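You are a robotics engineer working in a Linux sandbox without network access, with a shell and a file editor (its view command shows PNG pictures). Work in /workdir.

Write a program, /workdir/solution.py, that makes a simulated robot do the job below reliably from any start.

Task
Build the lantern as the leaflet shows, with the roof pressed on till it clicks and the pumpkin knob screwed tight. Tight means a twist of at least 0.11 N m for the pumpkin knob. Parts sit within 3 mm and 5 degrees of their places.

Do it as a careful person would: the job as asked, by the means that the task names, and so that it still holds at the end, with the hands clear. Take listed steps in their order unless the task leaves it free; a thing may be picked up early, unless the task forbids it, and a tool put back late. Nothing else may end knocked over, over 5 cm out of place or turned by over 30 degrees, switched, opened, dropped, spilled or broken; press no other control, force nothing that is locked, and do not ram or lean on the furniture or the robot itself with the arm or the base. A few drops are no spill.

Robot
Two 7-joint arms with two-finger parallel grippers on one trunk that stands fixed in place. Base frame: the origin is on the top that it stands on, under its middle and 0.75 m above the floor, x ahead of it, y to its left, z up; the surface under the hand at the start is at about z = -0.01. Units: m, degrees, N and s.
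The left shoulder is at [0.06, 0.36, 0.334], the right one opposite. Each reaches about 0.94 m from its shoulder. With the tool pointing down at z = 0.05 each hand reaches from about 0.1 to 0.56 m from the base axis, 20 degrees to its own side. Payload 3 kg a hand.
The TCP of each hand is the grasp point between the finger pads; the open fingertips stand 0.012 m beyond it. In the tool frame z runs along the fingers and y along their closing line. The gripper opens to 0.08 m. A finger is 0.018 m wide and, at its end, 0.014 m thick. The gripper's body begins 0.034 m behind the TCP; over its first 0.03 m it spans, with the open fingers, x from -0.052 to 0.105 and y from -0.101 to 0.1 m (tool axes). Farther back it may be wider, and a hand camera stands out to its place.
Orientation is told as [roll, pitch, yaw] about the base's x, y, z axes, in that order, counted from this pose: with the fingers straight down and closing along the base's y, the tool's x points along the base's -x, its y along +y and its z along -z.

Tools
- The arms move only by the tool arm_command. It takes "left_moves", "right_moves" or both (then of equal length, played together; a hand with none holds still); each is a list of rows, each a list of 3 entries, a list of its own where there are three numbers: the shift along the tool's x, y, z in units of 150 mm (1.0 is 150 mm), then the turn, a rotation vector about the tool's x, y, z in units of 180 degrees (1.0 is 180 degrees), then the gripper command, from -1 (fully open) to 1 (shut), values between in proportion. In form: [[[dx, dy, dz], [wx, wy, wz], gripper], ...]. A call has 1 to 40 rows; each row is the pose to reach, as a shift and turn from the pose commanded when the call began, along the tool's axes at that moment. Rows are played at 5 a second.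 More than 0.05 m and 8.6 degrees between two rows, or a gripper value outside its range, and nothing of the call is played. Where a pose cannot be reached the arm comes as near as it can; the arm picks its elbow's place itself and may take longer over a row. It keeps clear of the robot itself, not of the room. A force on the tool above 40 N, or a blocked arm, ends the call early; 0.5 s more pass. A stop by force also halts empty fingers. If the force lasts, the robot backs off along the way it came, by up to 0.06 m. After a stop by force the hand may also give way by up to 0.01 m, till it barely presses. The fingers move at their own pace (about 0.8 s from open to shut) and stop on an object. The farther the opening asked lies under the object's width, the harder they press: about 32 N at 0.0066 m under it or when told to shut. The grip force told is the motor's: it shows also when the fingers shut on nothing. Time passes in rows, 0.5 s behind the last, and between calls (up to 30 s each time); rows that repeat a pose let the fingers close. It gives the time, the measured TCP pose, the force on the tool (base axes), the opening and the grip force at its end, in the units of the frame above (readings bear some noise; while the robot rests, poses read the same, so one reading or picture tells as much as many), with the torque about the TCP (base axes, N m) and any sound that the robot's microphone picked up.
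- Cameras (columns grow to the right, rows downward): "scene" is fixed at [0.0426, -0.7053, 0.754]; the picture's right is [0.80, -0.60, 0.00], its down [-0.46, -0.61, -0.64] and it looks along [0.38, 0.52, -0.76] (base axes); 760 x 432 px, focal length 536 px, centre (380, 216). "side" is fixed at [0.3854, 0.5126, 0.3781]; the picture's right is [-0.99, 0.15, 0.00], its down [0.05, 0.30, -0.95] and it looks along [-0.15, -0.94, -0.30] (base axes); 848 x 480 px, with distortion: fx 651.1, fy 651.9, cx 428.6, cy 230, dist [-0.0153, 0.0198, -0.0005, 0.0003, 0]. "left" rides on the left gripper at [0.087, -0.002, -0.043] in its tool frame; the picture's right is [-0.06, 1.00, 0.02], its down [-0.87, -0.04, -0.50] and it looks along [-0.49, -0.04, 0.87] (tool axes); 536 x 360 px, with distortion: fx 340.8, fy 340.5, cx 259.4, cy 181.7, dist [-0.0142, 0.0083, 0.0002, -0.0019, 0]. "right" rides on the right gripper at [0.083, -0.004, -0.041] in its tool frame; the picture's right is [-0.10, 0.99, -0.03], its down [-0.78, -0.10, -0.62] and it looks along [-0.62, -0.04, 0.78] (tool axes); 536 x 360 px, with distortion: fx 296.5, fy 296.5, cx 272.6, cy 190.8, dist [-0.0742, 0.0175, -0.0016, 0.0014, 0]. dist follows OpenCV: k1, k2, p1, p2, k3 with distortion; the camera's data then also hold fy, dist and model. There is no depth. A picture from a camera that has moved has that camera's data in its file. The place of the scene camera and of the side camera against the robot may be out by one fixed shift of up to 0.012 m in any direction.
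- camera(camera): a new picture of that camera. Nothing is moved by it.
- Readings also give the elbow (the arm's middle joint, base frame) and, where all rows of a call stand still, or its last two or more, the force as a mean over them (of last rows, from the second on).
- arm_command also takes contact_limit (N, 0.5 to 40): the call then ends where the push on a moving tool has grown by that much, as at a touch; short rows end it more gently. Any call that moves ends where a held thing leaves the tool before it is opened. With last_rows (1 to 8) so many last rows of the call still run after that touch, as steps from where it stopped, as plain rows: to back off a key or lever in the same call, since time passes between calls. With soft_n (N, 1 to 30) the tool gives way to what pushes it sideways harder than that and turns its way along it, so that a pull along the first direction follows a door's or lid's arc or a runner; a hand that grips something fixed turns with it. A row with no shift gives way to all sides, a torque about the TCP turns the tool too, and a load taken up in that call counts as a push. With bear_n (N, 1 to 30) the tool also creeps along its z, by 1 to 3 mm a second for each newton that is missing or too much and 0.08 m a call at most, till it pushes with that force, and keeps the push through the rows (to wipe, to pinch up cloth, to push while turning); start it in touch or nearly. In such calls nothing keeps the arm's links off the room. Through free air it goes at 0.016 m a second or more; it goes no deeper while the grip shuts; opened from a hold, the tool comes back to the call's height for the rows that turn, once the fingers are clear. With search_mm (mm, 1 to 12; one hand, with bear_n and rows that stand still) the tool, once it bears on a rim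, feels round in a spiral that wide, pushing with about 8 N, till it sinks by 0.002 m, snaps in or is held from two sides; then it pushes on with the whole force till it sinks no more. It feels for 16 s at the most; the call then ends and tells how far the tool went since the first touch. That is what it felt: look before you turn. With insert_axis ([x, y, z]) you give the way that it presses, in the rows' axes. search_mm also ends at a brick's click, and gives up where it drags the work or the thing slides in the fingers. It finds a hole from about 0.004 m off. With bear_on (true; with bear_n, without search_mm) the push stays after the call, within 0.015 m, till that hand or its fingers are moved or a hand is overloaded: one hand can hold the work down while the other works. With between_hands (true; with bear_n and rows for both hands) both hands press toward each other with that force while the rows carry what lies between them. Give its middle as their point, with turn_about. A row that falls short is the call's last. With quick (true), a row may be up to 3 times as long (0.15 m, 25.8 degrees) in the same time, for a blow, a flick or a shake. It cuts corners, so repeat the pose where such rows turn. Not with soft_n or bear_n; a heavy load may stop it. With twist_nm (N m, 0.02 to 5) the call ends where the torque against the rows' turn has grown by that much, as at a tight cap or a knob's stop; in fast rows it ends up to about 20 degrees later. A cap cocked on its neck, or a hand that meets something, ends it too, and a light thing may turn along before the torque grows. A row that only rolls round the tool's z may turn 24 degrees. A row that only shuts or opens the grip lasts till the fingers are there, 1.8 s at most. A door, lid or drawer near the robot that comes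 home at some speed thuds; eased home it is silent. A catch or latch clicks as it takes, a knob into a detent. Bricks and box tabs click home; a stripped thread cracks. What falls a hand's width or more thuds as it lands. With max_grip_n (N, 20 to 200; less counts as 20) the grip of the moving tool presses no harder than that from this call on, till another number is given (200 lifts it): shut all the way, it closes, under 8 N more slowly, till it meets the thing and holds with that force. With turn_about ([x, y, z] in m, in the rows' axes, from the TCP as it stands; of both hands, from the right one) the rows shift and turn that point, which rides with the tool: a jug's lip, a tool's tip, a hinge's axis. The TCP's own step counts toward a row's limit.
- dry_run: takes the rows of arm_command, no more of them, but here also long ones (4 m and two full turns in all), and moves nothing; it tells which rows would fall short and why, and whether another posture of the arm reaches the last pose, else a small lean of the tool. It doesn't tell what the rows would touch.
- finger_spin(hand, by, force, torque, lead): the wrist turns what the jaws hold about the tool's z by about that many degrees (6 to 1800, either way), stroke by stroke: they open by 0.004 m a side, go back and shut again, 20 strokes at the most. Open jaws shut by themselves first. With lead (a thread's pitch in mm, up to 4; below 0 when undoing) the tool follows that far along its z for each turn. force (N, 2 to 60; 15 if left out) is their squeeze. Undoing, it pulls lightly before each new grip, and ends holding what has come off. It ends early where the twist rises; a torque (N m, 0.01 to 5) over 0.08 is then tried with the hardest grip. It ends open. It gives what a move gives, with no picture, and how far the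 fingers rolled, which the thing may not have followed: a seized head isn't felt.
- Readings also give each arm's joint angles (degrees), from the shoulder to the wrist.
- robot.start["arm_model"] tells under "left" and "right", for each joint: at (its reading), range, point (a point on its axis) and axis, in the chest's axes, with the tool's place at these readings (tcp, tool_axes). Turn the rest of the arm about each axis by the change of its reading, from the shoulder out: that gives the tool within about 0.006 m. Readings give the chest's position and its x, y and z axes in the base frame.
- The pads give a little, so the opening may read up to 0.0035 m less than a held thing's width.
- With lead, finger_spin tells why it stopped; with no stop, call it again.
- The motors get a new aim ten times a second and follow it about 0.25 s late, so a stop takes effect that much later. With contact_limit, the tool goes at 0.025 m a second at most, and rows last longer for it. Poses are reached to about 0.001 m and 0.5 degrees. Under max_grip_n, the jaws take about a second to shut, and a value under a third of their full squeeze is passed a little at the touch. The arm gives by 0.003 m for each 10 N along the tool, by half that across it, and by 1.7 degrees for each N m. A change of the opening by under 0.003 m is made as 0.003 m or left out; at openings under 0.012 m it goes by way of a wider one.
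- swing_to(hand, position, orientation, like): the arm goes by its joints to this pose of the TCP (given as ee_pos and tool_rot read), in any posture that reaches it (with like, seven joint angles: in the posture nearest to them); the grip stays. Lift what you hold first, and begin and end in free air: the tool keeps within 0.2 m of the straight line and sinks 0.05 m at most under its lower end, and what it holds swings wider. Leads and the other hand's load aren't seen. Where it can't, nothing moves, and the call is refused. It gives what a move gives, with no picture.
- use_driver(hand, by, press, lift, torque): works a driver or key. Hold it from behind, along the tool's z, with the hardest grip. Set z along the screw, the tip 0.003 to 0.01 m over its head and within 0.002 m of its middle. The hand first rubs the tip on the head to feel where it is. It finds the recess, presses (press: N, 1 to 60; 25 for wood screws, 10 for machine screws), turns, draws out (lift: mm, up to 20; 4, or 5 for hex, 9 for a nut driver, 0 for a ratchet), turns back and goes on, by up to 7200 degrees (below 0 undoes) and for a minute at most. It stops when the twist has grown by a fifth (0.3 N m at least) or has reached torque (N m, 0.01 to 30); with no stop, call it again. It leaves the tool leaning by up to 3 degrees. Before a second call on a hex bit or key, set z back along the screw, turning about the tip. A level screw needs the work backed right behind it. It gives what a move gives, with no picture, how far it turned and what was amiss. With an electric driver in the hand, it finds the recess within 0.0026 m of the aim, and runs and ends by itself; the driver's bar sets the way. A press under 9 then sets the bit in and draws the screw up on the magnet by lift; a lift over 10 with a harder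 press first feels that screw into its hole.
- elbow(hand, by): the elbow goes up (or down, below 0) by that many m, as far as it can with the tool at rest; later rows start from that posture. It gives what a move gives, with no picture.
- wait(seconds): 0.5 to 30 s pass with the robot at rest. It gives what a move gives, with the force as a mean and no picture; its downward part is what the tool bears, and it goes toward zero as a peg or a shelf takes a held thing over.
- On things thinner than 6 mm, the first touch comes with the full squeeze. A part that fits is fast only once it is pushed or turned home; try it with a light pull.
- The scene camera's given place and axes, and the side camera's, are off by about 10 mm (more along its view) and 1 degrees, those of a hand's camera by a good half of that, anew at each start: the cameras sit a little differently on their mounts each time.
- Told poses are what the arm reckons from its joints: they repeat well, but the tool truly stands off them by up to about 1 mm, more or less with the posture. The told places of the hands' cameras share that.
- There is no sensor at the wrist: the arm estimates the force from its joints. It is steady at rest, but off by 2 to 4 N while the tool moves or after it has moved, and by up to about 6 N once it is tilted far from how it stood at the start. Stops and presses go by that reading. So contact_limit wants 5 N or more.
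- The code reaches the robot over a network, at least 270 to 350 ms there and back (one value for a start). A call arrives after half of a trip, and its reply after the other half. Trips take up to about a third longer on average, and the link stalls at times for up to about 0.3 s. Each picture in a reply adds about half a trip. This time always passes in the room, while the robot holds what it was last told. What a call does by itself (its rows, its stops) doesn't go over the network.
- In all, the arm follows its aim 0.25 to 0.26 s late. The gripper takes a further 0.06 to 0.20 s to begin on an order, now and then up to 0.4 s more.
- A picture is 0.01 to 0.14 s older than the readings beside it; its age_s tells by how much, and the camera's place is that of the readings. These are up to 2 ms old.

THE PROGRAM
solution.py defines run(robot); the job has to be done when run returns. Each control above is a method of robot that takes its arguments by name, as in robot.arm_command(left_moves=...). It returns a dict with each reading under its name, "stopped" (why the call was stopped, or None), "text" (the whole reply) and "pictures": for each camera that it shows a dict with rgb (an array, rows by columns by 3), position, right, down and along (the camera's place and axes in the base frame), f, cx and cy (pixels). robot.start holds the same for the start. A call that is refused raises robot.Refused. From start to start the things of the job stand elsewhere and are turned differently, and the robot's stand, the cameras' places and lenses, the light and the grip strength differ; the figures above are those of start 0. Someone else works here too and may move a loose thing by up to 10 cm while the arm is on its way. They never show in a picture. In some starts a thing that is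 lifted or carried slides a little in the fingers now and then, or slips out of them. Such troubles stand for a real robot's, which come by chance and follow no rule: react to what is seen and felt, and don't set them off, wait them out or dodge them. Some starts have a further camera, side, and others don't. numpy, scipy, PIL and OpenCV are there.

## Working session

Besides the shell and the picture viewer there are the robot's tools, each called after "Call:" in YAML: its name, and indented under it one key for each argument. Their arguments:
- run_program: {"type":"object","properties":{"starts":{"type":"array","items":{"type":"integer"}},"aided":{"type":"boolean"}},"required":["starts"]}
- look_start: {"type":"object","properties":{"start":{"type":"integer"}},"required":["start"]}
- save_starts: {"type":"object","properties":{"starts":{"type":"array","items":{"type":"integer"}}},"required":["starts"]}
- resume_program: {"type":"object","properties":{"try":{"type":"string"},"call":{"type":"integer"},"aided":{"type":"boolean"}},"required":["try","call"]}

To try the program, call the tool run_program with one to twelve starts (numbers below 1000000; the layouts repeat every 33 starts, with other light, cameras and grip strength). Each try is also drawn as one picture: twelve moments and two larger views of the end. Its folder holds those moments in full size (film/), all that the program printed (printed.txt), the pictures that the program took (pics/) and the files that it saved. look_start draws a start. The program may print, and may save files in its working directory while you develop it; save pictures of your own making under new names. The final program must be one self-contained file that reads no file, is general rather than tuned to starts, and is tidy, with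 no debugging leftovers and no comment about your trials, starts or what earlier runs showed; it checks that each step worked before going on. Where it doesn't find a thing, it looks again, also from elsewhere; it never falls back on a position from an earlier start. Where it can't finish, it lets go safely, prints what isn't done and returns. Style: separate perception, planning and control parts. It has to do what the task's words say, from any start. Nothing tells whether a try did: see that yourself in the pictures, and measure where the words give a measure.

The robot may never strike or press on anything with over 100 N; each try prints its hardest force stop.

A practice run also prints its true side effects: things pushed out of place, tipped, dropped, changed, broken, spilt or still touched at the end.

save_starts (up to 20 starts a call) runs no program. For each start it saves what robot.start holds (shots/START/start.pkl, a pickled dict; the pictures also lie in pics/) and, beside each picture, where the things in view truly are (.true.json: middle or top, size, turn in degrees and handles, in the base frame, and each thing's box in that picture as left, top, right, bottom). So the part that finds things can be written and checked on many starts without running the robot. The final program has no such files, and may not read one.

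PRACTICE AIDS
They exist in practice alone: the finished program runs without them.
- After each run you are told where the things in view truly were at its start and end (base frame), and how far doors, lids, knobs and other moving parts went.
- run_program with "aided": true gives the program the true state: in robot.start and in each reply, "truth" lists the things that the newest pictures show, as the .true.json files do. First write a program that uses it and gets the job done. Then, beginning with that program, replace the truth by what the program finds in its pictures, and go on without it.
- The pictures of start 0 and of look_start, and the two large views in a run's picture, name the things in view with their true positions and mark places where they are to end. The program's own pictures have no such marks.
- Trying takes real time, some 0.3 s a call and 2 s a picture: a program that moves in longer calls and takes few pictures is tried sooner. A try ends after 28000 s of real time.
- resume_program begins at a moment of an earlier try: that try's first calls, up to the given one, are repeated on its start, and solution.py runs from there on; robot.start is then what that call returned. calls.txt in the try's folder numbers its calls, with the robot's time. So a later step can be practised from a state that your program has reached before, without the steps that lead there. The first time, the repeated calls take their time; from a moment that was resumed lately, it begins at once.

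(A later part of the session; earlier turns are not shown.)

```bash
cd /workdir && cat src/32_planner.py src/40_rig.py
```

```text
# height: of the grip on the part; width: of the part there; opening: of the fingers round it;
# lift: of the part over its seat when it arrives; entry: how deep it goes into the seat.
Handling = namedtuple("Handling", "height width opening lift entry")
HANDLING = {"candle": Handling(0.046, 0.038, 0.054, 0.11, RING_TOP - FLOOR),
            "roof": Handling(0.047, 0.035, 0.052, 0.05, POST_TOP - ROOF_SEAT),
            "knob": Handling(0.013, 0.03, 0.044, 0.045, STUD_TOP - BOSS_TOP),
            **dict.fromkeys(PANES, Handling(0.065, 0.003, 0.02, 0.11, POST_TOP - FLOOR))}
APPROACH, NEAR, HOP = 0.085, 0.03, 0.015

# A hand holds the named part with the grasp and brings it to the place; the postures start with a hover.
Move = namedtuple("Move", "cost hand name grasp place postures")


def cheapest(moves):
    return min(moves, key=lambda move: move.cost, default=None)


def price(move, most=np.inf):
    return most if move is None else min(move.cost, most)


def grasps(name):
    """The ways to hold a part, plainest first: their costs, and tool poses all round it in its frame."""
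    if name in PANES:
        tilts, rolls, shifts, depths = (0, 10, 20, 30, 45), (0,), (0, 15, 28), (0, 6)
    elif name == "knob":
        tilts, rolls, shifts, depths = (0, 10, 18, 24, 28, 36, 44, 52), (0, 8), (0, 4), (3.5, 8)
    elif name == "candle":
        tilts, rolls, shifts, depths = (0, 15, 25, 35, 45, 60), (0,), (0,), (0, 6)
    else:
        tilts, rolls, shifts, depths = (0, 10, 20), (0,), (0,), (0, 2.5)
    both_ways = (np.unique(np.outer(values, (-1, 1))) for values in (tilts, rolls, shifts))
    tilt, roll, shift, depth = np.array(list(itertools.product(*both_ways, depths))).T
    costs = 0.3 * (tilt != 0) + (tilt / 40) ** 2 + abs(roll) / 15 + np.sqrt(abs(shift) / 30) + (depth - depths[0]) / 8
    holds = (pose(np.outer(shift, (MM, 0, 0)) + HANDLING[name].height * UP, turn(0, roll * DEG) @ turn(1, tilt * DEG))
             @ pose(np.outer(depth, MM * UP), TOOL_DOWN))
    turns = pose(rot=turn(2, np.linspace(0, 2 * np.pi, 2 if name in PANES else 24, endpoint=False)))
    return np.sort(costs), turns @ holds[np.argsort(costs), None]


def batches(costs, size):
    """Slices of growing length through rising costs, each with its least cost."""
    start = 0
    while start < len(costs):
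        yield costs[start], slice(start, start + size)
        start, size = start + size, 2 * size


def standing(place):
    """The pose of a part that leans a little, once it is pushed upright."""
    return upright(*apply(place, 0.005 * UP) - 0.005 * UP, yaw_of(place))


def alike(name, place):
    """The poses in which the part looks the same as in this one."""
    return place @ pose(rot=turn(2, np.linspace(0, 2 * np.pi, SYMMETRY[name], endpoint=False)))


def backed(tool, distance):
    return tool @ pose(-distance * UP)


class Planner:
    """Chooses hands, grasps, postures and points of view."""

    def __init__(self, arms, scene):
        self.arms, self.scene = arms, scene
        self.refused = {hand: [] for hand in HANDS}
        shapes = np.array([(0, -25, 0, -115, 0, 95, 0), (0, -10, 0, -50, 0, 80, 0)]) * DEG
        self.parks = {hand: np.array([shape + np.eye(7)[0] * arm.outward * bearing * DEG
                                      for shape in shapes for bearing in (0, 25, 50, 75, 100)])
                      for hand, arm in arms.items()}

    def space(self, hand, opening, other_q=None, without=()):
        """The room for one arm and its load; with no posture given, the other arm is expected to make way."""
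        arm, neighbour, scene = self.arms[hand], self.arms[other(hand)], self.scene
        fixed, own = [POLE, neighbour.foot, neighbour.keep_out], [arm.gripper(opening)]
        if other_q is not None:
            fixed.append(neighbour.balls(other_q).reshape(-1, 4) + (0, 0, 0, 0.01))
        held = scene.held(hand)
        if held and held not in without:
            own.append(carried(inverse(scene.grasp(held)), SHAPES[held].balls))
        points = np.vstack([scene.obstacles([held, *without]), POLE_FOOT.skin, arm.plate, neighbour.plate])
        return Space(arm, np.vstack(own), points, scene.level() if len(scene.clutter) else TALLEST, np.vstack(fixed))

    def room_between(self, hand, postures, other_postures):
        """The gap between a run of postures of the hand's arm and each of the other arm's postures."""
        balls = self.arms[hand].balls(postures)
        return np.stack([between(balls, rest).min(-1) for rest in self.arms[other(hand)].balls(other_postures)], -1)

    def resting_postures(self, hand, q, other_postures):
        """The postures in which the arm is out of the other's way, best first."""
        parks = self.parks[hand]
        costs = (3 * crowding(self.room_between(other(hand), other_postures, parks), 0.02, 0.15)
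                 + 0.3 * np.linalg.norm(parks - q, axis=1))
        return parks[np.argsort(costs)[:np.isfinite(costs).sum()]]

    def _reach(self, hand, space, track, roll=0.0):
        tracks = np.stack(track, -3)
        flat = tracks.reshape((-1,) + tracks.shape[-3:])
        costs, postures = space.reach(flat, roll)
        live = np.isfinite(costs)
        costs[live] += crowding(self.room_between(hand, postures[live], self.parks[other(hand)]).max(-1), 0.025, 0.07)
        for tool in self.refused[hand]:
            costs += 8 * ramp(np.linalg.norm((flat[:, -1] - tool) * (1, 1, 1, 15), axis=(1, 2)), 0.5, 0)
        return costs.reshape(tracks.shape[:-3]), postures.reshape(tracks.shape[:-2] + (7,))

    def _picks(self, hand, space, name, source, holds):
        tools = source @ holds
        costs, postures = self._reach(hand, space, [backed(tools, APPROACH), backed(tools, NEAR),
                                                    shifted(tools, HOP * UP), tools])
        live = np.isfinite(costs) & (tools[..., 2, 2] > -0.999) & (name not in PANES)
        for distance in (NEAR, APPROACH):
            swept = carried(shifted(source, HOP * UP - distance * tools[live, :3, 2]), SHAPES[name].balls)
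            costs[live] += crowding(space.gaps(swept).min(-1), -0.003, 0.005)
        return costs, postures

    def _placings(self, hand, space, name, tools, final):
        screwed = final and name == "knob"
        track = [shifted(tools, share * HANDLING[name].lift * UP) for share in (1, 0.4, 0)]
        costs, postures = self._reach(hand, space, track, screwed * 70 * DEG)
        if final and name in ("roof", "knob"):
            square = (tools[..., 2, 2] < -np.cos(7 * DEG))
            costs += np.where(square, 0, np.inf if screwed else 4)
        return costs, postures

    def transfer(self, name, source, goal, final=True):
        """The best way to take the part at the source and set it down at the goal; either may be left out."""
        best, (style_costs, styles) = None, grasps(name)
        spaces = {hand: self.space(hand, HANDLING[name].opening, without=[name]) for hand in HANDS}
        if name == "knob" and final and goal is not None:
            style_costs, styles = style_costs[:1], styles[:1]
        for (least, batch), (hand, space) in itertools.product(batches(style_costs, 1), spaces.items()):
            if least > price(best):
                break
            holds = styles[batch]
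            costs, postures = np.zeros(holds.shape[:2]), np.zeros(holds.shape[:2])
            if source is not None:
                costs, postures = self._picks(hand, space, name, source, holds)
            live = np.isfinite(costs).any(1)
            if goal is not None and live.any():
                ends = self._placings(hand, space, name, goal @ holds[live], final)[0]
                costs[live] += np.tile(ends.reshape(len(ends), SYMMETRY[name], -1).min(1), SYMMETRY[name])
            costs += style_costs[batch, None]
            k = np.unravel_index(costs.argmin(), costs.shape)
            if costs[k] < price(best):
                best = Move(costs[k], hand, name, holds[k], goal, postures[k])
        return best

    def free_spots(self, name, count):
        """Places where the part could stand clear of everything and is easy to reach."""
        spots = table_grid([(0.1, -0.75), (0.46, 0.3)], 0.01, self.scene.level()).reshape(-1, 3)
        points = np.vstack([self.scene.obstacles([name]), POLE_FOOT.skin] + [arm.plate for arm in self.arms.values()])
        room = cKDTree(points[:, :2]).query(spots[:, :2])[0] - np.linalg.norm(SHAPES[name].skin[:, :2], axis=1).max()
        reaches = np.array([np.linalg.norm((spots - arm.shoulder)[:, :2], axis=1) for arm in self.arms.values()])
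        cost = crowding(room, 0.01, 0.07) + crowding(reaches.min(0), 0.2, 0.34) + ramp(reaches.max(0), 0.68, 0.79)
        chosen = []
        while len(chosen) < count and np.isfinite(cost).any():
            chosen.append(spots[cost.argmin()])
            cost[np.linalg.norm(spots - chosen[-1], axis=1) < 0.07] = np.inf
        return [pose(spot) for spot in chosen]

    def relay(self, name):
        """The best way to bring the part to a free spot from which it can be fitted."""
        source, seat = standing(self.scene.belief.place(name)), self.scene.seat(name)
        onward = [(price(self.transfer(name, spot, seat)), spot) for spot in self.free_spots(name, 8)]
        best, pick = None, price(self.transfer(name, source, None))
        for cost, spot in sorted(onward, key=lambda entry: entry[0]):
            if cost + pick + 1 < price(best):
                move = self.transfer(name, source, spot, False)
                if cost + price(move) < price(best):
                    best = move._replace(cost=cost + move.cost)
        return best

    def trouble(self, name):
        """How hard it is to get the part to its seat. Only a pane cannot be set down on the way."""
        source, seat = standing(self.scene.belief.place(name)), self.scene.seat(name)
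        ends = [(source, seat)] if name in PANES else [(source, None), (None, seat)]
        return sum(price(self.transfer(name, *pair), 20) * (1 + (pair[0] is None)) for pair in ends)

    def _drag(self, handle, shift):
        source, (style_costs, holds) = standing(self.scene.belief.place(handle)), grasps(handle)
        tools, moves = source @ holds[:15], []
        for hand in HANDS:
            track = [backed(tools, APPROACH), shifted(backed(tools, APPROACH), shift), shifted(tools, shift), tools]
            costs, postures = self._reach(hand, self.space(hand, HANDLING[handle].opening, without=[handle]), track)
            costs += style_costs[:15, None]
            moves += [Move(costs[k], hand, handle, holds[k], shifted(source, shift), postures[k])
                      for k in zip(*np.nonzero(costs < np.inf))]
        return moves

    def _shifts(self, carrier):
        """Shifts that keep the frame or the holder near its place and clear of other things."""
        place = self.scene.belief.place(carrier)
        homeward = (self.scene.homes[carrier] - place[:3, 3]) * (1, 1, 0)
        if carrier == "holder":
            shifts = np.outer((-0.04, -0.025, 0.025, 0.04), place[:3, 1])
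        else:
            shifts = homeward + turn(2, np.arange(8) * np.pi / 4) @ (0.036, 0, 0)
        around = np.vstack([self.scene.obstacles([carrier]), POLE_FOOT.skin] + [a.plate for a in self.arms.values()])
        tree, skin = cKDTree(around[:, :2]), apply(place, SHAPES[carrier].balls[:, :3])
        least = min(tree.query(skin[:, :2])[0].min(), 0.012)
        return [shift for shift in shifts if np.linalg.norm(shift - homeward) < 0.043
                and all(tree.query((skin + share * shift)[:, :2])[0].min() >= least for share in (0.5, 1))]

    def shove(self, name):
        """A short drag of the frame or the holder, by a part in it, that makes the part much easier to fit."""
        belief, options = self.scene.belief, []
        now = self.trouble(name)
        if now < (5 if name in PANES else 9):
            return None
        for carrier in ("holder", "frame"):
            if belief.children(carrier):
                start = belief.poses[carrier]
                for shift in self._shifts(carrier):
                    belief.poses[carrier] = shifted(start, shift)
                    options.append((self.trouble(name), carrier, shift))
                belief.poses[carrier] = start
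        for trouble, carrier, shift in sorted(options, key=lambda option: option[0]):
            if trouble < now - 2:
                handles = ["roof"] if "roof" in belief.children(carrier) else belief.children(carrier)
                move = cheapest(move for handle in handles for move in self._drag(handle, shift))
                if price(move) < now - 1:
                    return move
        return None

    def set_down(self, hand, name, place, final):
        """The best way to bring the held part to the place, or None."""
        goals, grasp = alike(name, place), self.scene.grasp(name)
        space = self.space(hand, HANDLING[name].width + 0.01, without=[name])
        costs, postures = self._placings(hand, space, name, goals @ grasp, final)
        k = costs.argmin()
        return Move(costs[k], hand, name, grasp, goals[k], postures[k]) if costs[k] < np.inf else None

    def viewpoints(self, hand, q, other_postures, targets, distance, wish):
        """Postures from which the hand's camera sees the target points, best first.

        The wish gives a cost to each direction from the targets to the camera.
        """
        arm, middle = self.arms[hand], targets.mean(0)
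        space = self.space(hand, 0.08, other_postures)
        bearing, rise, far = np.array(list(itertools.product(
            np.arange(0, 360, 20) * DEG, np.array([14, 27, 42, 58, 75]) * DEG, (1, 1.3, 1.75)))).T
        outward = (turn(2, bearing) @ turn(1, -rise))[:, :, 0]
        eyes = middle + distance * far[:, None] * outward
        rays = targets[:, None] + np.linspace(0.05, 0.9, 16)[:, None] * (eyes[:, None] - targets)[:, :, None]
        rays = np.pad(rays, ((0, 0),) * 3 + ((0, 1),))
        neighbour = self.arms[other(hand)]
        bodies = np.vstack([neighbour.foot, neighbour.balls(other_postures[-1], neighbour.hand)])
        hidden = (between(rays, bodies) < 0.003) | (space.gaps(rays[:, :, 7:]).min(-1) < 0.007)
        merits = np.repeat(wish(outward) + 5 * hidden.mean(1) + 1.5 * (far - 1), 6)
        rolls = pose(rot=turn(2, np.arange(6) * np.pi / 3))
        tools = (looking(eyes, middle, -UP)[:, None] @ rolls @ inverse(arm.bracket)).reshape(-1, 4, 4)
        merits += crowding(space.hand_room(tools), 0.02, space.PLENTY)
        order, found = np.argsort(merits)[:np.isfinite(merits).sum()], []
        for least, batch in batches(merits[order], 40):
            if sum(cost < least + 1 for cost, _ in found) >= 4:
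                break
            costs, postures = space.reach(tools[order[batch], None])
            costs += merits[order[batch]] + 0.12 * np.linalg.norm(postures[:, 0] - q, axis=1)
            costs += crowding(space.arm_room(postures[:, 0]), 0.025, space.PLENTY)
            found += [entry for entry in zip(costs, postures[:, 0]) if entry[0] < np.inf]
        return [posture for _, posture in sorted(found, key=lambda entry: entry[0])[:6]]


# ======================================================================================
# CONTROL
# ======================================================================================

class Setback(Exception):
    """A step did not work out; another attempt may."""


class Rig:
    """The robot's calls, in poses and metres."""

    def __init__(self, robot):
        self.robot, self.reading = robot, robot.start
        self.arms = {hand: Arm(hand, robot.start) for hand in HANDS}
        self.aim = {hand: self.tool(hand) for hand in HANDS}
        self.opening = {hand: self.width(hand) for hand in HANDS}

    def tool(self, hand):
        return tool_pose(self.reading, hand)

    def joints(self, hand):
        return self.arms[hand].from_reading(self.reading[hand + "_joint angles"])

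    def width(self, hand):
        return self.reading[hand + "_gripper_width"]

    def force(self, hand):
        return np.array(self.reading[hand + "_contact_force"])

    def twist(self, hand):
        return self.reading[hand + "_torque"][2]

    def balls(self):
        return np.vstack([TRUNK] + [rows for hand, arm in self.arms.items()
                                   for rows in (arm.foot, arm.balls(self.joints(hand), arm.gripper(self.width(hand))))])

    def rest(self, seconds=0.5):
        self.reading = self.robot.wait(seconds=seconds)

    def picture(self, hand):
        return self.robot.camera(camera=hand)["pictures"][hand]

    def _rows(self, hand, poses, step, hold):
        here, axes = self.aim[hand], self.aim[hand][:3, :3]
        rows, last, grip = [], np.zeros(6), float(np.clip(1 - self.opening[hand] / 0.04, -1, 1))
        for target in poses:
            move = np.append((target[:3, 3] - here[:3, 3]) @ axes, rot_log(axes.T @ target[:3, :3]))
            count = max(np.linalg.norm((move - last)[:3]) / step, np.linalg.norm((move - last)[3:]) / (8 * DEG))
            rows += list(np.linspace(last, move, int(count) + 2)[1:])
            last = move
        return {hand + "_moves": [[(row[:3] / 0.15).tolist(), (row[3:] / np.pi).tolist(), grip]
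                                  for row in rows + [last] * hold]}

    def _call(self, control, **arguments):
        try:
            return control(**arguments)
        except self.robot.Refused as refusal:
            raise Setback(f"the robot refused: {refusal}") from None

    def can_go(self, hand, *poses):
        reply = self._call(self.robot.dry_run, **self._rows(hand, poses, 0.02, 0))
        return not any("fall short" in key for key in reply)

    def go(self, hand, *poses, step=0.012, hold=1, **options):
        """Moves the tool in straight lines through the poses. Returns why it stopped early, if it did."""
        self.reading = self._call(self.robot.arm_command, **self._rows(hand, poses, step, hold), **options)
        stopped = self.reading["stopped"] or next((key for key in self.reading if "out of reach" in key), None)
        self.aim[hand] = self.tool(hand) if stopped else poses[-1]
        return stopped

    def grip(self, hand, opening):
        self.opening[hand] = opening
        self.go(hand, self.aim[hand])

    def swing(self, hand, goal):
        """Moves the joints straight to the posture, in pieces short enough for the robot to accept."""
        arm, start = self.arms[hand], self.joints(hand)
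        for q in np.linspace(start, goal, int(abs(goal - start)[:6].max() / (70 * DEG)) + 2)[1:]:
            tool = arm.tool(q)
            angles = Rotation.from_matrix(tool[:3, :3] @ TOOL_DOWN).as_euler("xyz", degrees=True)
            self.reading = self._call(self.robot.swing_to, hand=hand, position=tool[:3, 3].tolist(),
                                      orientation=angles.tolist(), like=arm.to_reading(q).tolist())
            if self.reading["stopped"] or gap(self.tool(hand), tool)[0] > 0.02:
                self.aim[hand] = self.tool(hand)
                raise Setback(f"a swing fell short: {self.reading['stopped']}")
            self.aim[hand] = tool
```

```bash
cd /workdir && cat src/42_mover.py src/44_builder.py
```

```text
class Mover:
    """Brings the arms from posture to posture, clear of the things and of each other."""

    def __init__(self, rig, scene, planner):
        self.rig, self.scene, self.planner = rig, scene, planner
        self.rng = np.random.default_rng(0)

    def note(self, hand):
        self.scene.stand(hand, self.rig.joints(hand), self.rig.tool(hand))

    def space(self, hand):
        for side in filter(self.scene.held, HANDS):
            self.note(side)
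        return self.planner.space(hand, self.rig.width(hand), self.rig.joints(other(hand)))

    def draw_back(self, hand):
        """Takes the hand straight up or back, if that gives it more room."""
        rig, space, here = self.rig, self.space(hand), self.rig.aim[hand]
        ways = np.array([UP, unit(UP - here[:3, 2]), -here[:3, 2]])
        lengths = np.arange(13) * 0.01
        tools = shifted(here, ways[:, None] * lengths[:, None]).reshape(-1, 4, 4)
        q, reached = space.arm.follow(np.tile(rig.joints(hand), (len(tools), 1)), tools)
        room = space.swing_room(q).reshape(3, -1)
        fine = (reached & (space.arm.margin(q) > DEG) & (q[:, 3] < -30 * DEG)).reshape(3, -1)
        fine = np.cumprod(fine & (room > min(room[0, 0] - 0.004, 0.01)), axis=1) > 0
        best = np.where(fine, np.minimum(room, 0.03) - 0.02 * lengths, -1).argmax()
        if best % len(lengths):
            rig.go(hand, tools[best], hold=0)

    def _swing(self, hand, goal):
        if abs(goal - self.rig.joints(hand)).max() < DEG:
            return True
        self.draw_back(hand)
        route = self.space(hand).route(self.rig.joints(hand), goal, self.rng)
        for stop in route or ():
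            self.rig.swing(hand, stop)
        return route is not None

    def park(self, hand, other_postures):
        """Rests the arm where it leaves room for these postures of the other."""
        parks = self.planner.resting_postures(hand, self.rig.joints(hand), other_postures)
        return any(self._swing(hand, q) for q in parks[self.space(hand).swing_room(parks) > 0.015][:3])

    def travel(self, hand, postures):
        """Swings to the first of the postures, with the other arm clear of them all."""
        rig, neighbour = self.rig, other(hand)
        for attempt in range(3):
            if attempt == 2:
                self.park(hand, np.vstack([rig.joints(neighbour), self.planner.parks[neighbour]]))
            if attempt:
                clear = self.park(neighbour, np.vstack([postures, rig.joints(hand)]))
            else:
                clear = self.planner.room_between(hand, postures, rig.joints(neighbour)[None])[0] > 0.06
            if clear and self._swing(hand, postures[0]):
                return
        raise Setback(f"the {hand} arm finds no way")

    def visit(self, hand, postures):
        """Swings to the first of the postures to which there is a way, while the other arm stays."""
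        return any(self._swing(hand, q) for q in postures)


class Watcher:
    """Points the hands' cameras at things and passes the pictures on to the scene."""

    def __init__(self, mover):
        self.mover, self.rig, self.scene, self.planner = mover, mover.rig, mover.scene, mover.planner

    def views(self, *hands):
        rig, views = self.rig, []
        rig.rest()
        for hand in hands:
            picture, bracket = rig.picture(hand), rig.arms[hand].bracket
            stance = self.scene.stand(hand, rig.joints(hand), camera_pose(picture) @ inverse(bracket))
            views.append(View(picture, hand, stance, bracket, rig.balls()))
        return views

    def look(self, hands, *names):
        """Measures the parts afresh. Returns those that are not where they should be."""
        views = self.views(*hands)
        self.scene.forget_old_stances()
        return self.scene.update(views, names)

    def sweep(self):
        """Pictures of the whole table from above."""
        views = []
        for hand, order in (("right", 1), ("left", -1)):
            if not self.scene.held(hand):
                costs, postures = self.planner.space(hand, 0.08).reach(survey_poses(self.rig.arms[hand])[::order, None])
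                for track in postures[np.isfinite(costs)]:
                    self.mover.travel(hand, track)
                    views += self.views(hand)
        return views

    def survey(self):
        """Finds all parts and maps what else stands on the table."""
        scene, views = self.scene, self.sweep()
        missing = [name for name in CUES if name not in scene.belief.poses and not scene.search(views, name)]
        scene.update(views, [])
        bodies = np.vstack([TRUNK] + [arm.foot for arm in self.rig.arms.values()])
        scene.clutter = map_clutter(scene.belief, views, bodies, self.mover.rng)
        scene.forget_old_stances()
        if missing:
            raise Setback("not found: " + ", ".join(missing))

    def aim(self, hand, targets, distance, wish, other_postures=()):
        """Brings the hand's camera to where it sees the targets; the other arm stays. Tells whether it could."""
        others = np.array([*other_postures, self.rig.joints(other(hand))])
        return self.mover.visit(hand, self.planner.viewpoints(hand, self.rig.joints(hand), others, targets, distance, wish))

    def relocate(self, name):
        """Finds a thing again that has moved: from above its last place, from the sides, then everywhere."""
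        scene, rig, views, used = self.scene, self.rig, [], [-UP]
        last = scene.belief.place(name)[:3, 3]
        targets = last + turn(2, np.arange(4) * np.pi / 2) @ (0.05, 0, 0.05)
        hands = sorted((hand for hand in HANDS if not scene.held(hand)),
                       key=lambda hand: np.linalg.norm(rig.tool(hand)[:3, 3] - last))
        for hand in (hands[0], hands[0], hands[-1], hands[-1]):
            self.mover.park(other(hand), rig.joints(hand)[None])
            if self.aim(hand, targets, 0.36, lambda out: 6 * (1 - out[:, 2]) + 6 * ramp((out @ np.transpose(used)).max(1), 0.8, 1)):
                views += self.views(hand)
                used.append(unit(scene.belief.camera(views[-1])[:3, 3] - last))
                if len(views) > 1 and scene.search(views, name):
                    return
        if not scene.search(views + self.sweep(), name):
            raise Setback(f"the {name} is not to be found")


def rim_of(name):
    """Points round the part's foot, in its frame."""
    half = SHAPES[name].high
    return np.array([(half[0], 0, 0), (-half[0], 0, 0), (0, half[1], 0), (0, -half[1], 0)])


def nearest_alike(name, place, now):
    """Of the poses in which the part looks as it does in the place, the one nearest to its present pose."""
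    spin = yaw_of(inverse(place) @ now)
    return place @ pose(rot=turn(2, spin - wrap(spin, 2 * np.pi / SYMMETRY[name]) * (SYMMETRY[name] < 24)))


class Builder:
    """The steps of the job."""

    RUN_UP = nudge(spread(6, 6, 0, 1.5, 1.5, 2))
    POISE, PROBE = 0.0025, 0.004

    def __init__(self, robot):
        self.rig, self.scene = Rig(robot), Scene()
        self.planner = Planner(self.rig.arms, self.scene)
        self.mover = Mover(self.rig, self.scene, self.planner)
        self.watcher = Watcher(self.mover)
        self.done = []

    def holding(self, hand, name):
        width = HANDLING[name].width
        return max(width - 0.005, 0.5 * width) < self.rig.width(hand) < width + 0.003

    def check_grip(self, hand, name):
        if not self.holding(hand, name):
            self.mover.note(hand)
            x, y = self.scene.belief.place(name)[:2, 3]
            self.scene.leave(name, "table", upright(x, y, 0))
            raise Setback(f"the {name} slipped out of the fingers")

    def confirm(self, hands, *names):
        """Looks at the parts; a thing that has moved is found again, and the step starts afresh."""
        for name in self.watcher.look(hands, *names):
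            if self.scene.belief.parents[name] != "grip":
                self.watcher.relocate(self.scene.base_of(name))
            raise Setback(f"the {name} was not where it had been")

    def seize(self, move):
        """Closes the fingers on a part, after two looks at it on the way in."""
        rig, scene, hand, name = self.rig, self.scene, move.hand, move.name
        rig.grip(hand, HANDLING[name].opening)
        planned = standing(scene.belief.place(name)) @ move.grasp
        self.mover.travel(hand, move.postures)
        for distance in (NEAR, 0):
            self.confirm([hand], name)
            tool = standing(scene.belief.place(name)) @ move.grasp
            if gap(tool, planned)[0] > 0.008:
                raise Setback(f"the {name} has shifted")
            around = pose((scene.belief.place(name) @ move.grasp)[:3, 3], tool[:3, :3])
            if distance and not rig.can_go(hand, backed(tool, distance), tool, shifted(tool, HOP * UP)):
                self.planner.refused[hand].append(planned)
                raise Setback(f"the {hand} hand cannot get at the {name} that way")
            if rig.go(hand, backed(around, distance), step=0.005, contact_limit=10):
                rig.go(hand, backed(tool, APPROACH))
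                self.planner.refused[hand].append(planned)
                raise Setback(f"the {hand} hand was stopped on its way to the {name}")
        if name in PANES:
            rig.go(hand, tool, step=0.003)
        rig.grip(hand, 0)
        if not self.holding(hand, name):
            rig.grip(hand, HANDLING[name].opening)
            rig.go(hand, backed(tool, APPROACH))
            raise Setback(f"the fingers missed the {name}")

    def pick(self, move):
        self.seize(move)
        self.scene.take(move.hand, move.name, move.grasp)
        raised = shifted(self.rig.aim[move.hand], HOP * UP)
        self.rig.go(move.hand, raised, backed(raised, APPROACH - HOP), step=0.008)
        self.check_grip(move.hand, move.name)

    def let_go(self, hand, name):
        self.rig.grip(hand, HANDLING[name].width + 0.013)
        raised = shifted(self.rig.aim[hand], HOP * UP)
        self.rig.go(hand, raised, backed(raised, 0.045))

    def drag(self, move):
        """Slides the frame or the holder over the table by a part that stands in it."""
        belief = self.scene.belief
        carrier, shift = self.scene.base_of(move.name), (move.place - standing(belief.place(move.name)))[:3, 3]
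        self.seize(move)
        start = self.rig.tool(move.hand)
        self.rig.go(move.hand, shifted(self.rig.aim[move.hand], shift), step=0.003, contact_limit=22)
        moved = (self.rig.tool(move.hand) - start)[:3, 3] * (1, 1, 0)
        self.scene.belief.poses[carrier] = shifted(self.scene.belief.poses[carrier], moved)
        for part in self.scene.belief.children(carrier):
            self.scene.unsettle(part)
        self.let_go(move.hand, move.name)
        self.confirm([move.hand], move.name)

    def put_aside(self, hand, name, spot):
        """Stands the held part on a free spot of the table."""
        move = self.planner.set_down(hand, name, spot, False)
        if move is None:
            raise Setback(f"the {name} cannot be set down")
        self.mover.travel(hand, move.postures)
        self.check_grip(hand, name)
        self.scene.unsettle(name)
        self.confirm([hand], name)
        tool = pose((*spot[:2, 3], self.scene.level()), move.place[:3, :3]) @ self.scene.grasp(name)
        self.rig.go(hand, shifted(tool, 0.02 * UP), shifted(tool, -0.5 * MM * UP), step=0.005, contact_limit=10)
        self.scene.leave(name, "table", pose((*spot[:2, 3], 0), move.place[:3, :3]))
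        self.let_go(hand, name)
        self.confirm([hand], name)

    def watch_joint(self, move):
        """Brings the other hand's camera to where it sees the part meet its seat from a second side."""
        mouth = shifted(move.place, (HANDLING[move.name].entry + self.POISE) * UP)
        tool, arm = mouth @ move.grasp, self.rig.arms[move.hand]
        own_side = unit(tool[:3, 0] * (1, 1, 0))
        poised = arm.follow(move.postures[-1:], tool[None])[0]
        rise = {"candle": 0.5, "roof": 0.25, "knob": 0.25}.get(move.name, 0.45)
        targets = apply(mouth, rim_of(move.name) * (0.5 if move.name == "roof" else 1))

        def wish(outward):
            return 4 * ramp(abs(outward @ own_side), 0.45, 1) + 5 * ramp(abs(outward[:, 2] - rise), 0.1, 0.6)

        postures = self.planner.viewpoints(other(move.hand), self.rig.joints(other(move.hand)),
                                           np.vstack([self.rig.joints(move.hand), move.postures, poised]), targets, 0.19, wish)
        return HANDS if self.mover.visit(other(move.hand), postures) else [move.hand]

    def misfit(self, name, height):
        """The motion that would take the held part to that height over its seat, and how far its rim is off sideways."""
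        now = self.scene.belief.place(name)
        goal = nearest_alike(name, shifted(self.scene.seat(name), height * UP), now)
        off = apply(goal, rim_of(name)) - apply(now, rim_of(name))
        return goal @ inverse(now), off

    def line_up(self, hand, name, eyes):
        """Poises the part just over its seat. Each try runs up the same way, so that the joints' friction repeats."""
        rig, height = self.rig, HANDLING[name].entry + self.POISE
        for attempt in range(7):
            motion, off = self.misfit(name, height + (0.004 if attempt == 0 else 0))
            DEBUG("misfit", name, off)
            if attempt > 1 and np.linalg.norm(off[:, :2], axis=1).max() < (0.16 + 0.03 * attempt) * MM and abs(off[:, 2]).max() < MM:
                return
            tool = motion @ rig.aim[hand]
            rig.go(hand, shifted(tool @ self.RUN_UP, 0.016 * UP), shifted(tool, 0.008 * UP), tool, step=0.005, hold=2)
            self.check_grip(hand, name)
            self.scene.unsettle(name, 0.1)
            self.confirm(eyes, name, SEATS[name][0])

    def enter(self, hand, name, eyes):
        """Lowers the part until it is a few millimetres into its seat."""
        rig, entry = self.rig, HANDLING[name].entry
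        for _ in range(6):
            self.line_up(hand, name, eyes)
            poised = rig.aim[hand]
            rig.go(hand, shifted(poised, self.misfit(name, entry - self.PROBE)[1][:, 2].mean() * UP), step=0.002, hold=2)
            self.check_grip(hand, name)
            self.scene.unsettle(name, 0.5)
            self.confirm(eyes, name, SEATS[name][0])
            DEBUG("depth", name, self.misfit(name, entry)[1])
            if self.misfit(name, entry)[1][:, 2].min() > 1.5 * MM:
                return
            rig.go(hand, shifted(poised, 0.004 * UP), step=0.004)
            self.scene.unsettle(name, 0.5)
            self.scene.unsettle(SEATS[name][0], 0.3)
            self.confirm(eyes, name, SEATS[name][0])
        raise Setback(f"the {name} does not go into its seat")

    def lower(self, hand, name):
        drop = self.misfit(name, 0.7 * MM)[1][:, 2].mean()
        self.rig.go(hand, shifted(self.rig.aim[hand], drop * UP), step=0.004, contact_limit=14)

    def press(self, hand, name):
        """Presses the roof on until it clicks."""
        rig = self.rig
        seated = shifted(rig.aim[hand], self.misfit(name, 0)[1][:, 2].mean() * UP)
        for depth in np.arange(0.002, 0.016, 0.002):
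            rig.go(hand, shifted(seated, -depth * UP), step=0.002, hold=2)
            if rig.reading.get("heard"):
                rig.go(hand, shifted(rig.aim[hand], 0.005 * UP), step=0.003)
                return
        rig.go(hand, seated)
        raise Setback("the roof did not click")

    def screw(self, hand, name, eyes):
        """Turns the knob on, stroke by stroke, until it resists."""
        rig, scene = self.rig, self.scene
        axis = pose(scene.belief.place(name)[:3, 3])

        def rolled(tool, angle):
            return axis @ pose(rot=turn(2, -angle)) @ inverse(axis) @ tool

        rig.go(hand, rolled(rig.aim[hand], 60 * DEG))
        middle = rolled(rig.aim[hand], -60 * DEG)
        for stroke in range(26):
            rig.grip(hand, 0.04)
            rig.go(hand, rolled(middle, -60 * DEG))
            free = rig.twist(hand)
            rig.grip(hand, 0)
            middle = shifted(middle, -UP * MM / 3)
            rig.go(hand, shifted(rolled(middle, 60 * DEG), -UP * MM * (stroke < 3)), hold=3)
            if stroke % 3 == 2:
                scene.unsettle(name)
                self.watcher.look(eyes)
                DEBUG("depth", name, self.misfit(name, 0)[1])
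            print("stroke", stroke, rig.twist(hand) - free)
            if stroke > 19:
                return

    def fit_held(self, hand, name):
        scene = self.scene
        move = self.planner.set_down(hand, name, scene.seat(name), True)
        if move is None:
            raise Setback(f"the {name} cannot be brought to its seat")
        self.mover.travel(hand, move.postures)
        eyes = self.watch_joint(move)
        self.check_grip(hand, name)
        scene.unsettle(name)
        scene.unsettle(SEATS[name][0], 0.2)
        self.confirm(eyes, name, SEATS[name][0])
        self.enter(hand, name, eyes)
        if name == "roof":
            self.press(hand, name)
        elif name == "knob":
            self.screw(hand, name, eyes)
        else:
            self.lower(hand, name)
        carrier, local = SEATS[name]
        scene.leave(name, carrier, local)
        self.let_go(hand, name)
        self.confirm(eyes, name)
        DEBUG("seated", name, self.misfit(name, 0)[1])
        if abs(self.misfit(name, 0)[1]).max() > 0.0025:
            raise Setback(f"the {name} is not seated")
        self.done.append(name)

    def advance(self, name):
        """Does the next thing that brings the part nearer to its seat."""
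        scene, planner = self.scene, self.planner
        hand = next(filter(scene.held, HANDS), None)
        if hand:
            return self.fit_held(hand, name)
        shove = planner.shove(name)
        if shove:
            return self.drag(shove)
        move = planner.transfer(name, standing(scene.belief.place(name)), scene.seat(name))
        relay = planner.relay(name) if price(move) > 4 and name not in PANES else None
        DEBUG("plan", name, move, relay)
        if price(relay) + 1 < price(move):
            self.pick(relay)
            return self.put_aside(relay.hand, name, relay.place)
        if move is None:
            raise Setback(f"neither hand can get the {name} to its seat")
        return self.pick(move)

    def build(self):
        for hand in HANDS:
            tool = self.rig.aim[hand]
            self.rig.go(hand, shifted(tool, max(0.42 - tool[2, 3], 0) * UP), step=0.03)
        self.watcher.survey()
        for name in SEATS:
            setbacks = 0
            while name not in self.done:
                DEBUG("step", name, self)
                try:
                    self.advance(name)
                except Setback as setback:
                    print("Setback:", setback)
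                    setbacks += 1
                    if setbacks > 2 or "slipped" in str(setback):
                        return


def run(robot):
    builder = Builder(robot)
    builder.build()
    print("Done:", builder.done)
```

```bash
cd /workdir && cat lib.py ov.py sh p5 t5.py t5lib.py mont.py; ls runs | tail -5
```

```text
import os; os.environ['OMP_NUM_THREADS']='1'; os.environ['OPENBLAS_NUM_THREADS']='1'
import glob,pickle,sys,time
for f in sorted(glob.glob('/workdir/src/*.py')): exec(compile(open(f).read(),f,'exec'))
from mont import mont
from lay import truth
np.set_printoptions(suppress=True,linewidth=220,precision=4)
def load(run):
    L=pickle.load(open(glob.glob(f'/workdir/runs/{int(run):03d}_*')[0]+'/log.pkl','rb'))
    for n,k,r in L:
        if isinstance(r,dict):
            for p in (r.get('pictures') or {}).values():
                if p['rgb'].ndim==1: p['rgb']=cv2.imdecode(p['rgb'],1)
    return L
def startno(run): return int(glob.glob(f'/workdir/runs/{int(run):03d}_*')[0].split('start')[1])
def load(run):
    d=run if '/' in str(run) else sorted(glob.glob(f'/workdir/runs/*{run}'))[-1]
    L=pickle.load(open(d+'/log.pkl','rb'))
    for n,k,r in L:
        if isinstance(r,dict):
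            for p in (r.get('pictures') or {}).values():
                if p['rgb'].ndim==1: p['rgb']=cv2.imdecode(p['rgb'],1)
    return L
TN={'frame':'lantern frame','roof':'lantern roof','candle':'battery candle','knob':'pumpkin knob','holder':'pane holder',**{k:k for k in PANES}}
class Fake:
    def __init__(s,st): s.start=st
def views_of(L,limit=99):
    rig=Rig(Fake(L[0][2])); sc=Scene(); V=[]; T={}
    for n,k,r in L[1:]:
        if not isinstance(r,dict): continue
        if 'left_ee_pos' in r: rig.reading=r
        if n=='camera':
            for t in r.get('truth') or []: T.setdefault(t['name'],t)
            h=k['camera']; p=r['pictures'][h]; B=rig.arms[h].bracket; V.append(View(p,h,sc.stand(h,rig.joints(h),camera_pose(p)@inverse(B)),B,rig.balls()))
            if len(V)>=limit: break
    return rig,sc,V,T
def draw(b,v,names=None,s=2):
    im=cv2.resize((v.light**(1/2.2)*150).clip(0,255).astype(np.uint8)[...,::-1],None,fx=s,fy=s,interpolation=cv2.INTER_CUBIC)
    for n in names or b.parts():
        if not in_view(b,v,n): continue
        o=visible_outline(b,v,n)
        if not len(o[0]): continue
        r,w,_=edge_terms(b,v,n,o,2)
        for a,x,c in zip(v.project(b.camera(v),apply(b.place(n),o[0]))[0],r,w): cv2.circle(im,tuple((a*s+(s-1)/2).round().astype(int)),1,(0,255,0) if abs(x)<1.2 and c>.15 else (0,0,255),-1)
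    return im
DEBUG=lambda *a: None
"""ov.py RUN n1 n2 ... : overlays of the last fit at call n (or raw picture)"""
from lib import *
run=sys.argv[1]; d=run if '/' in run else sorted(glob.glob(f'runs/*_start{run}'))[-1]; L=load(d); F,S=pickle.load(open(d+'/fits.pkl','rb')); ims=[]
rig=Rig(Fake(L[0][2]))
for n in map(int,sys.argv[2:]):
    f=[f for f in F if f[0]>=n]; 
    if not f or f[0][0]>n+3:
        while L[n][0]!='camera': n+=1
        im=cv2.resize(list(L[n][2]['pictures'].values())[0]['rgb'][...,::-1],None,fx=2,fy=2); cv2.putText(im,str(n),(3,22),0,.8,(0,255,255),2); ims.append(im); continue
    n=f[0][0]; f=[x for x in f if x[0]==n][-1]; b=Belief(f[1],f[2],np.zeros((6*len(f[1]),)*2))
    for j,(h,st) in enumerate(f[3]):
        k=n-len(f[3])+1+j; rig.reading=[r for c,_,r in L[:k] if isinstance(r,dict) and 'left_ee_pos' in r][-1]
        v=View(L[k][2]['pictures'][h],h,st,rig.arms[h].bracket,rig.balls()); im=draw(b,v); cv2.putText(im,f'{k} {h}',(3,22),0,.8,(0,255,255),2); ims.append(im)
mont(ims,'v/a.png',2 if len(ims)<7 else 3,900 if len(ims)<7 else 620)
#!/bin/bash
# sh START : printed.txt of the latest run of that start
d=$(ls -d /workdir/runs/*_start$1 | tail -1); grep -v '^ *$' $d/printed.txt | sed 's/arm_command/go/; s/, /,/g'
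#!/bin/bash
echo $@ | tr ' ' '\n' | xargs -P2 -I{} sh -c 'python3 t5.py {} > /tmp/p5_{}.txt 2>&1'; for n in $@; do cat /tmp/p5_$n.txt; done
from t5lib import *
for n in map(int,sys.argv[1:]):
    pl=truth_scene(n); sc=pl.scene; b=sc.belief; t=time.time(); out=[]
    for name in SEATS:
        o=''; m=pl.shove(name)
        if m:
            c=b.parents[m.name]; s=m.place[:3,3]-b.place(m.name)[:3,3]; b.poses[c]=shifted(b.poses[c],s); o+='SHOVE %s by %s %s %s; '%(c,m.name,(s[:2]/MM).round(),desc(m))
        m=pl.transfer(name,b.place(name),sc.seat(name))
        if price(m)>4 and name not in PANES:
            r=pl.relay(name)
            if price(r)+1<price(m): o+=desc(r)+'>>'; b.put(name,None,r.place,ON_TABLE); m=pl.transfer(name,b.place(name),sc.seat(name))
        out.append(o+(desc(m) if m else 'NONE')); b.put(name,*SEATS[name],ON_TABLE)
    print(n,'%.0fs'%(time.time()-t),' | '.join(out),flush=True)
import lib; from lib import *
ON_TABLE=on_table("frame")
def truth_scene(n):
    S=pickle.load(open(f'shots/{n}/start.pkl','rb')); T=truth(n); D={t['name']:t for t in T}
    sc=Scene(); z=D['lantern frame']['foot_top_z'][0]; b=sc.belief; b.poses['table']=pose((0,0,z))
    for k,v in TN.items():
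        if v in D: b.put(k,'table',upright(*D[v]['centre'][:2],.007*(k in PANES),D[v]['yaw']*DEG),ON_TABLE)
    pp=np.array([b.poses[k][:3,3] for k in PANES]); b.put('holder','table',upright(*pp.mean(0)[:2],0,yaw_of(b.poses['green pane'])),ON_TABLE)
    for k in PANES:
        l=inverse(b.poses['holder'])@b.poses[k]; b.put(k,'holder',min(HOLDER_SLOTS,key=lambda s:abs(s[1,3]-l[1,3])),ON_TABLE)
    sc.homes={k:b.place(k)[:3,3] for k in('frame','holder')}
    P=[]
    for t in T:
        if t['name'] in TN.values(): continue
        s=np.array(t['size'])/2; X=upright(*t['centre'][:2],z,t['yaw']*DEG)
        if 'leaflet' in t['name']: P.append(apply(X,[(x,-.0965-.004+h*.577,h) for x in np.arange(-.215,.215,.008) for h in np.arange(0,.28,.007)]))
        else: P.append(apply(X,block(0,(-s[0],s[0]),(-s[1],s[1]),(0,min(.165,2*(t['foot_top_z'][1]-z)))).skin(.008)))
    sc.clutter=np.vstack(P)
    return Planner({h:Arm(h,S) for h in HANDS},sc)
def desc(m):
    return '%s%.1f'%(m.hand[0].upper(),m.cost)+''.join(' %s%.0f'%(k,v) for k,v,e in(('t',np.arcsin(m.grasp[2,0])/DEG,1),('r',np.arcsin(m.grasp[2,1])/DEG,1),('s',m.grasp[0,3]/MM,9),('q',m.postures[-1,4]/DEG,30)) if abs(v)>e)
def seat(name,first=0):
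    if name in PANES: return pose(rot=turn(2,(first-list(PANES).index(name))*np.pi/2))@pose((0,SLOT,FLOOR))
    return pose((0,0,{'candle':FLOOR,'roof':ROOF_SEAT,'knob':ROOF_SEAT+BOSS_TOP}[name]))
import sys,cv2,numpy as np
def mont(files,out,cols=3,w=640):
    ims=[]
    for f in files:
        im=cv2.imread(f) if isinstance(f,str) else f
        s=w/im.shape[1]; im=cv2.resize(im,None,fx=s,fy=s,interpolation=cv2.INTER_AREA if s<1 else cv2.INTER_CUBIC)
        if isinstance(f,str): cv2.putText(im,f[-34:],(4,14),0,0.45,(0,255,255),1)
        ims.append(im)
    h=max(i.shape[0] for i in ims)
    rows=(len(ims)+cols-1)//cols
    M=np.zeros((rows*h,cols*w,3),np.uint8)
    for k,i in enumerate(ims):
        M[k//cols*h:k//cols*h+i.shape[0],k%cols*w:k%cols*w+i.shape[1]]=i[:,:w]
    cv2.imwrite(out,M)
if __name__=='__main__':
    mont(sys.argv[4:],sys.argv[1],int(sys.argv[2]),int(sys.argv[3]))
014_start0
015_start0
016_start0
017_start0
018_start2
```

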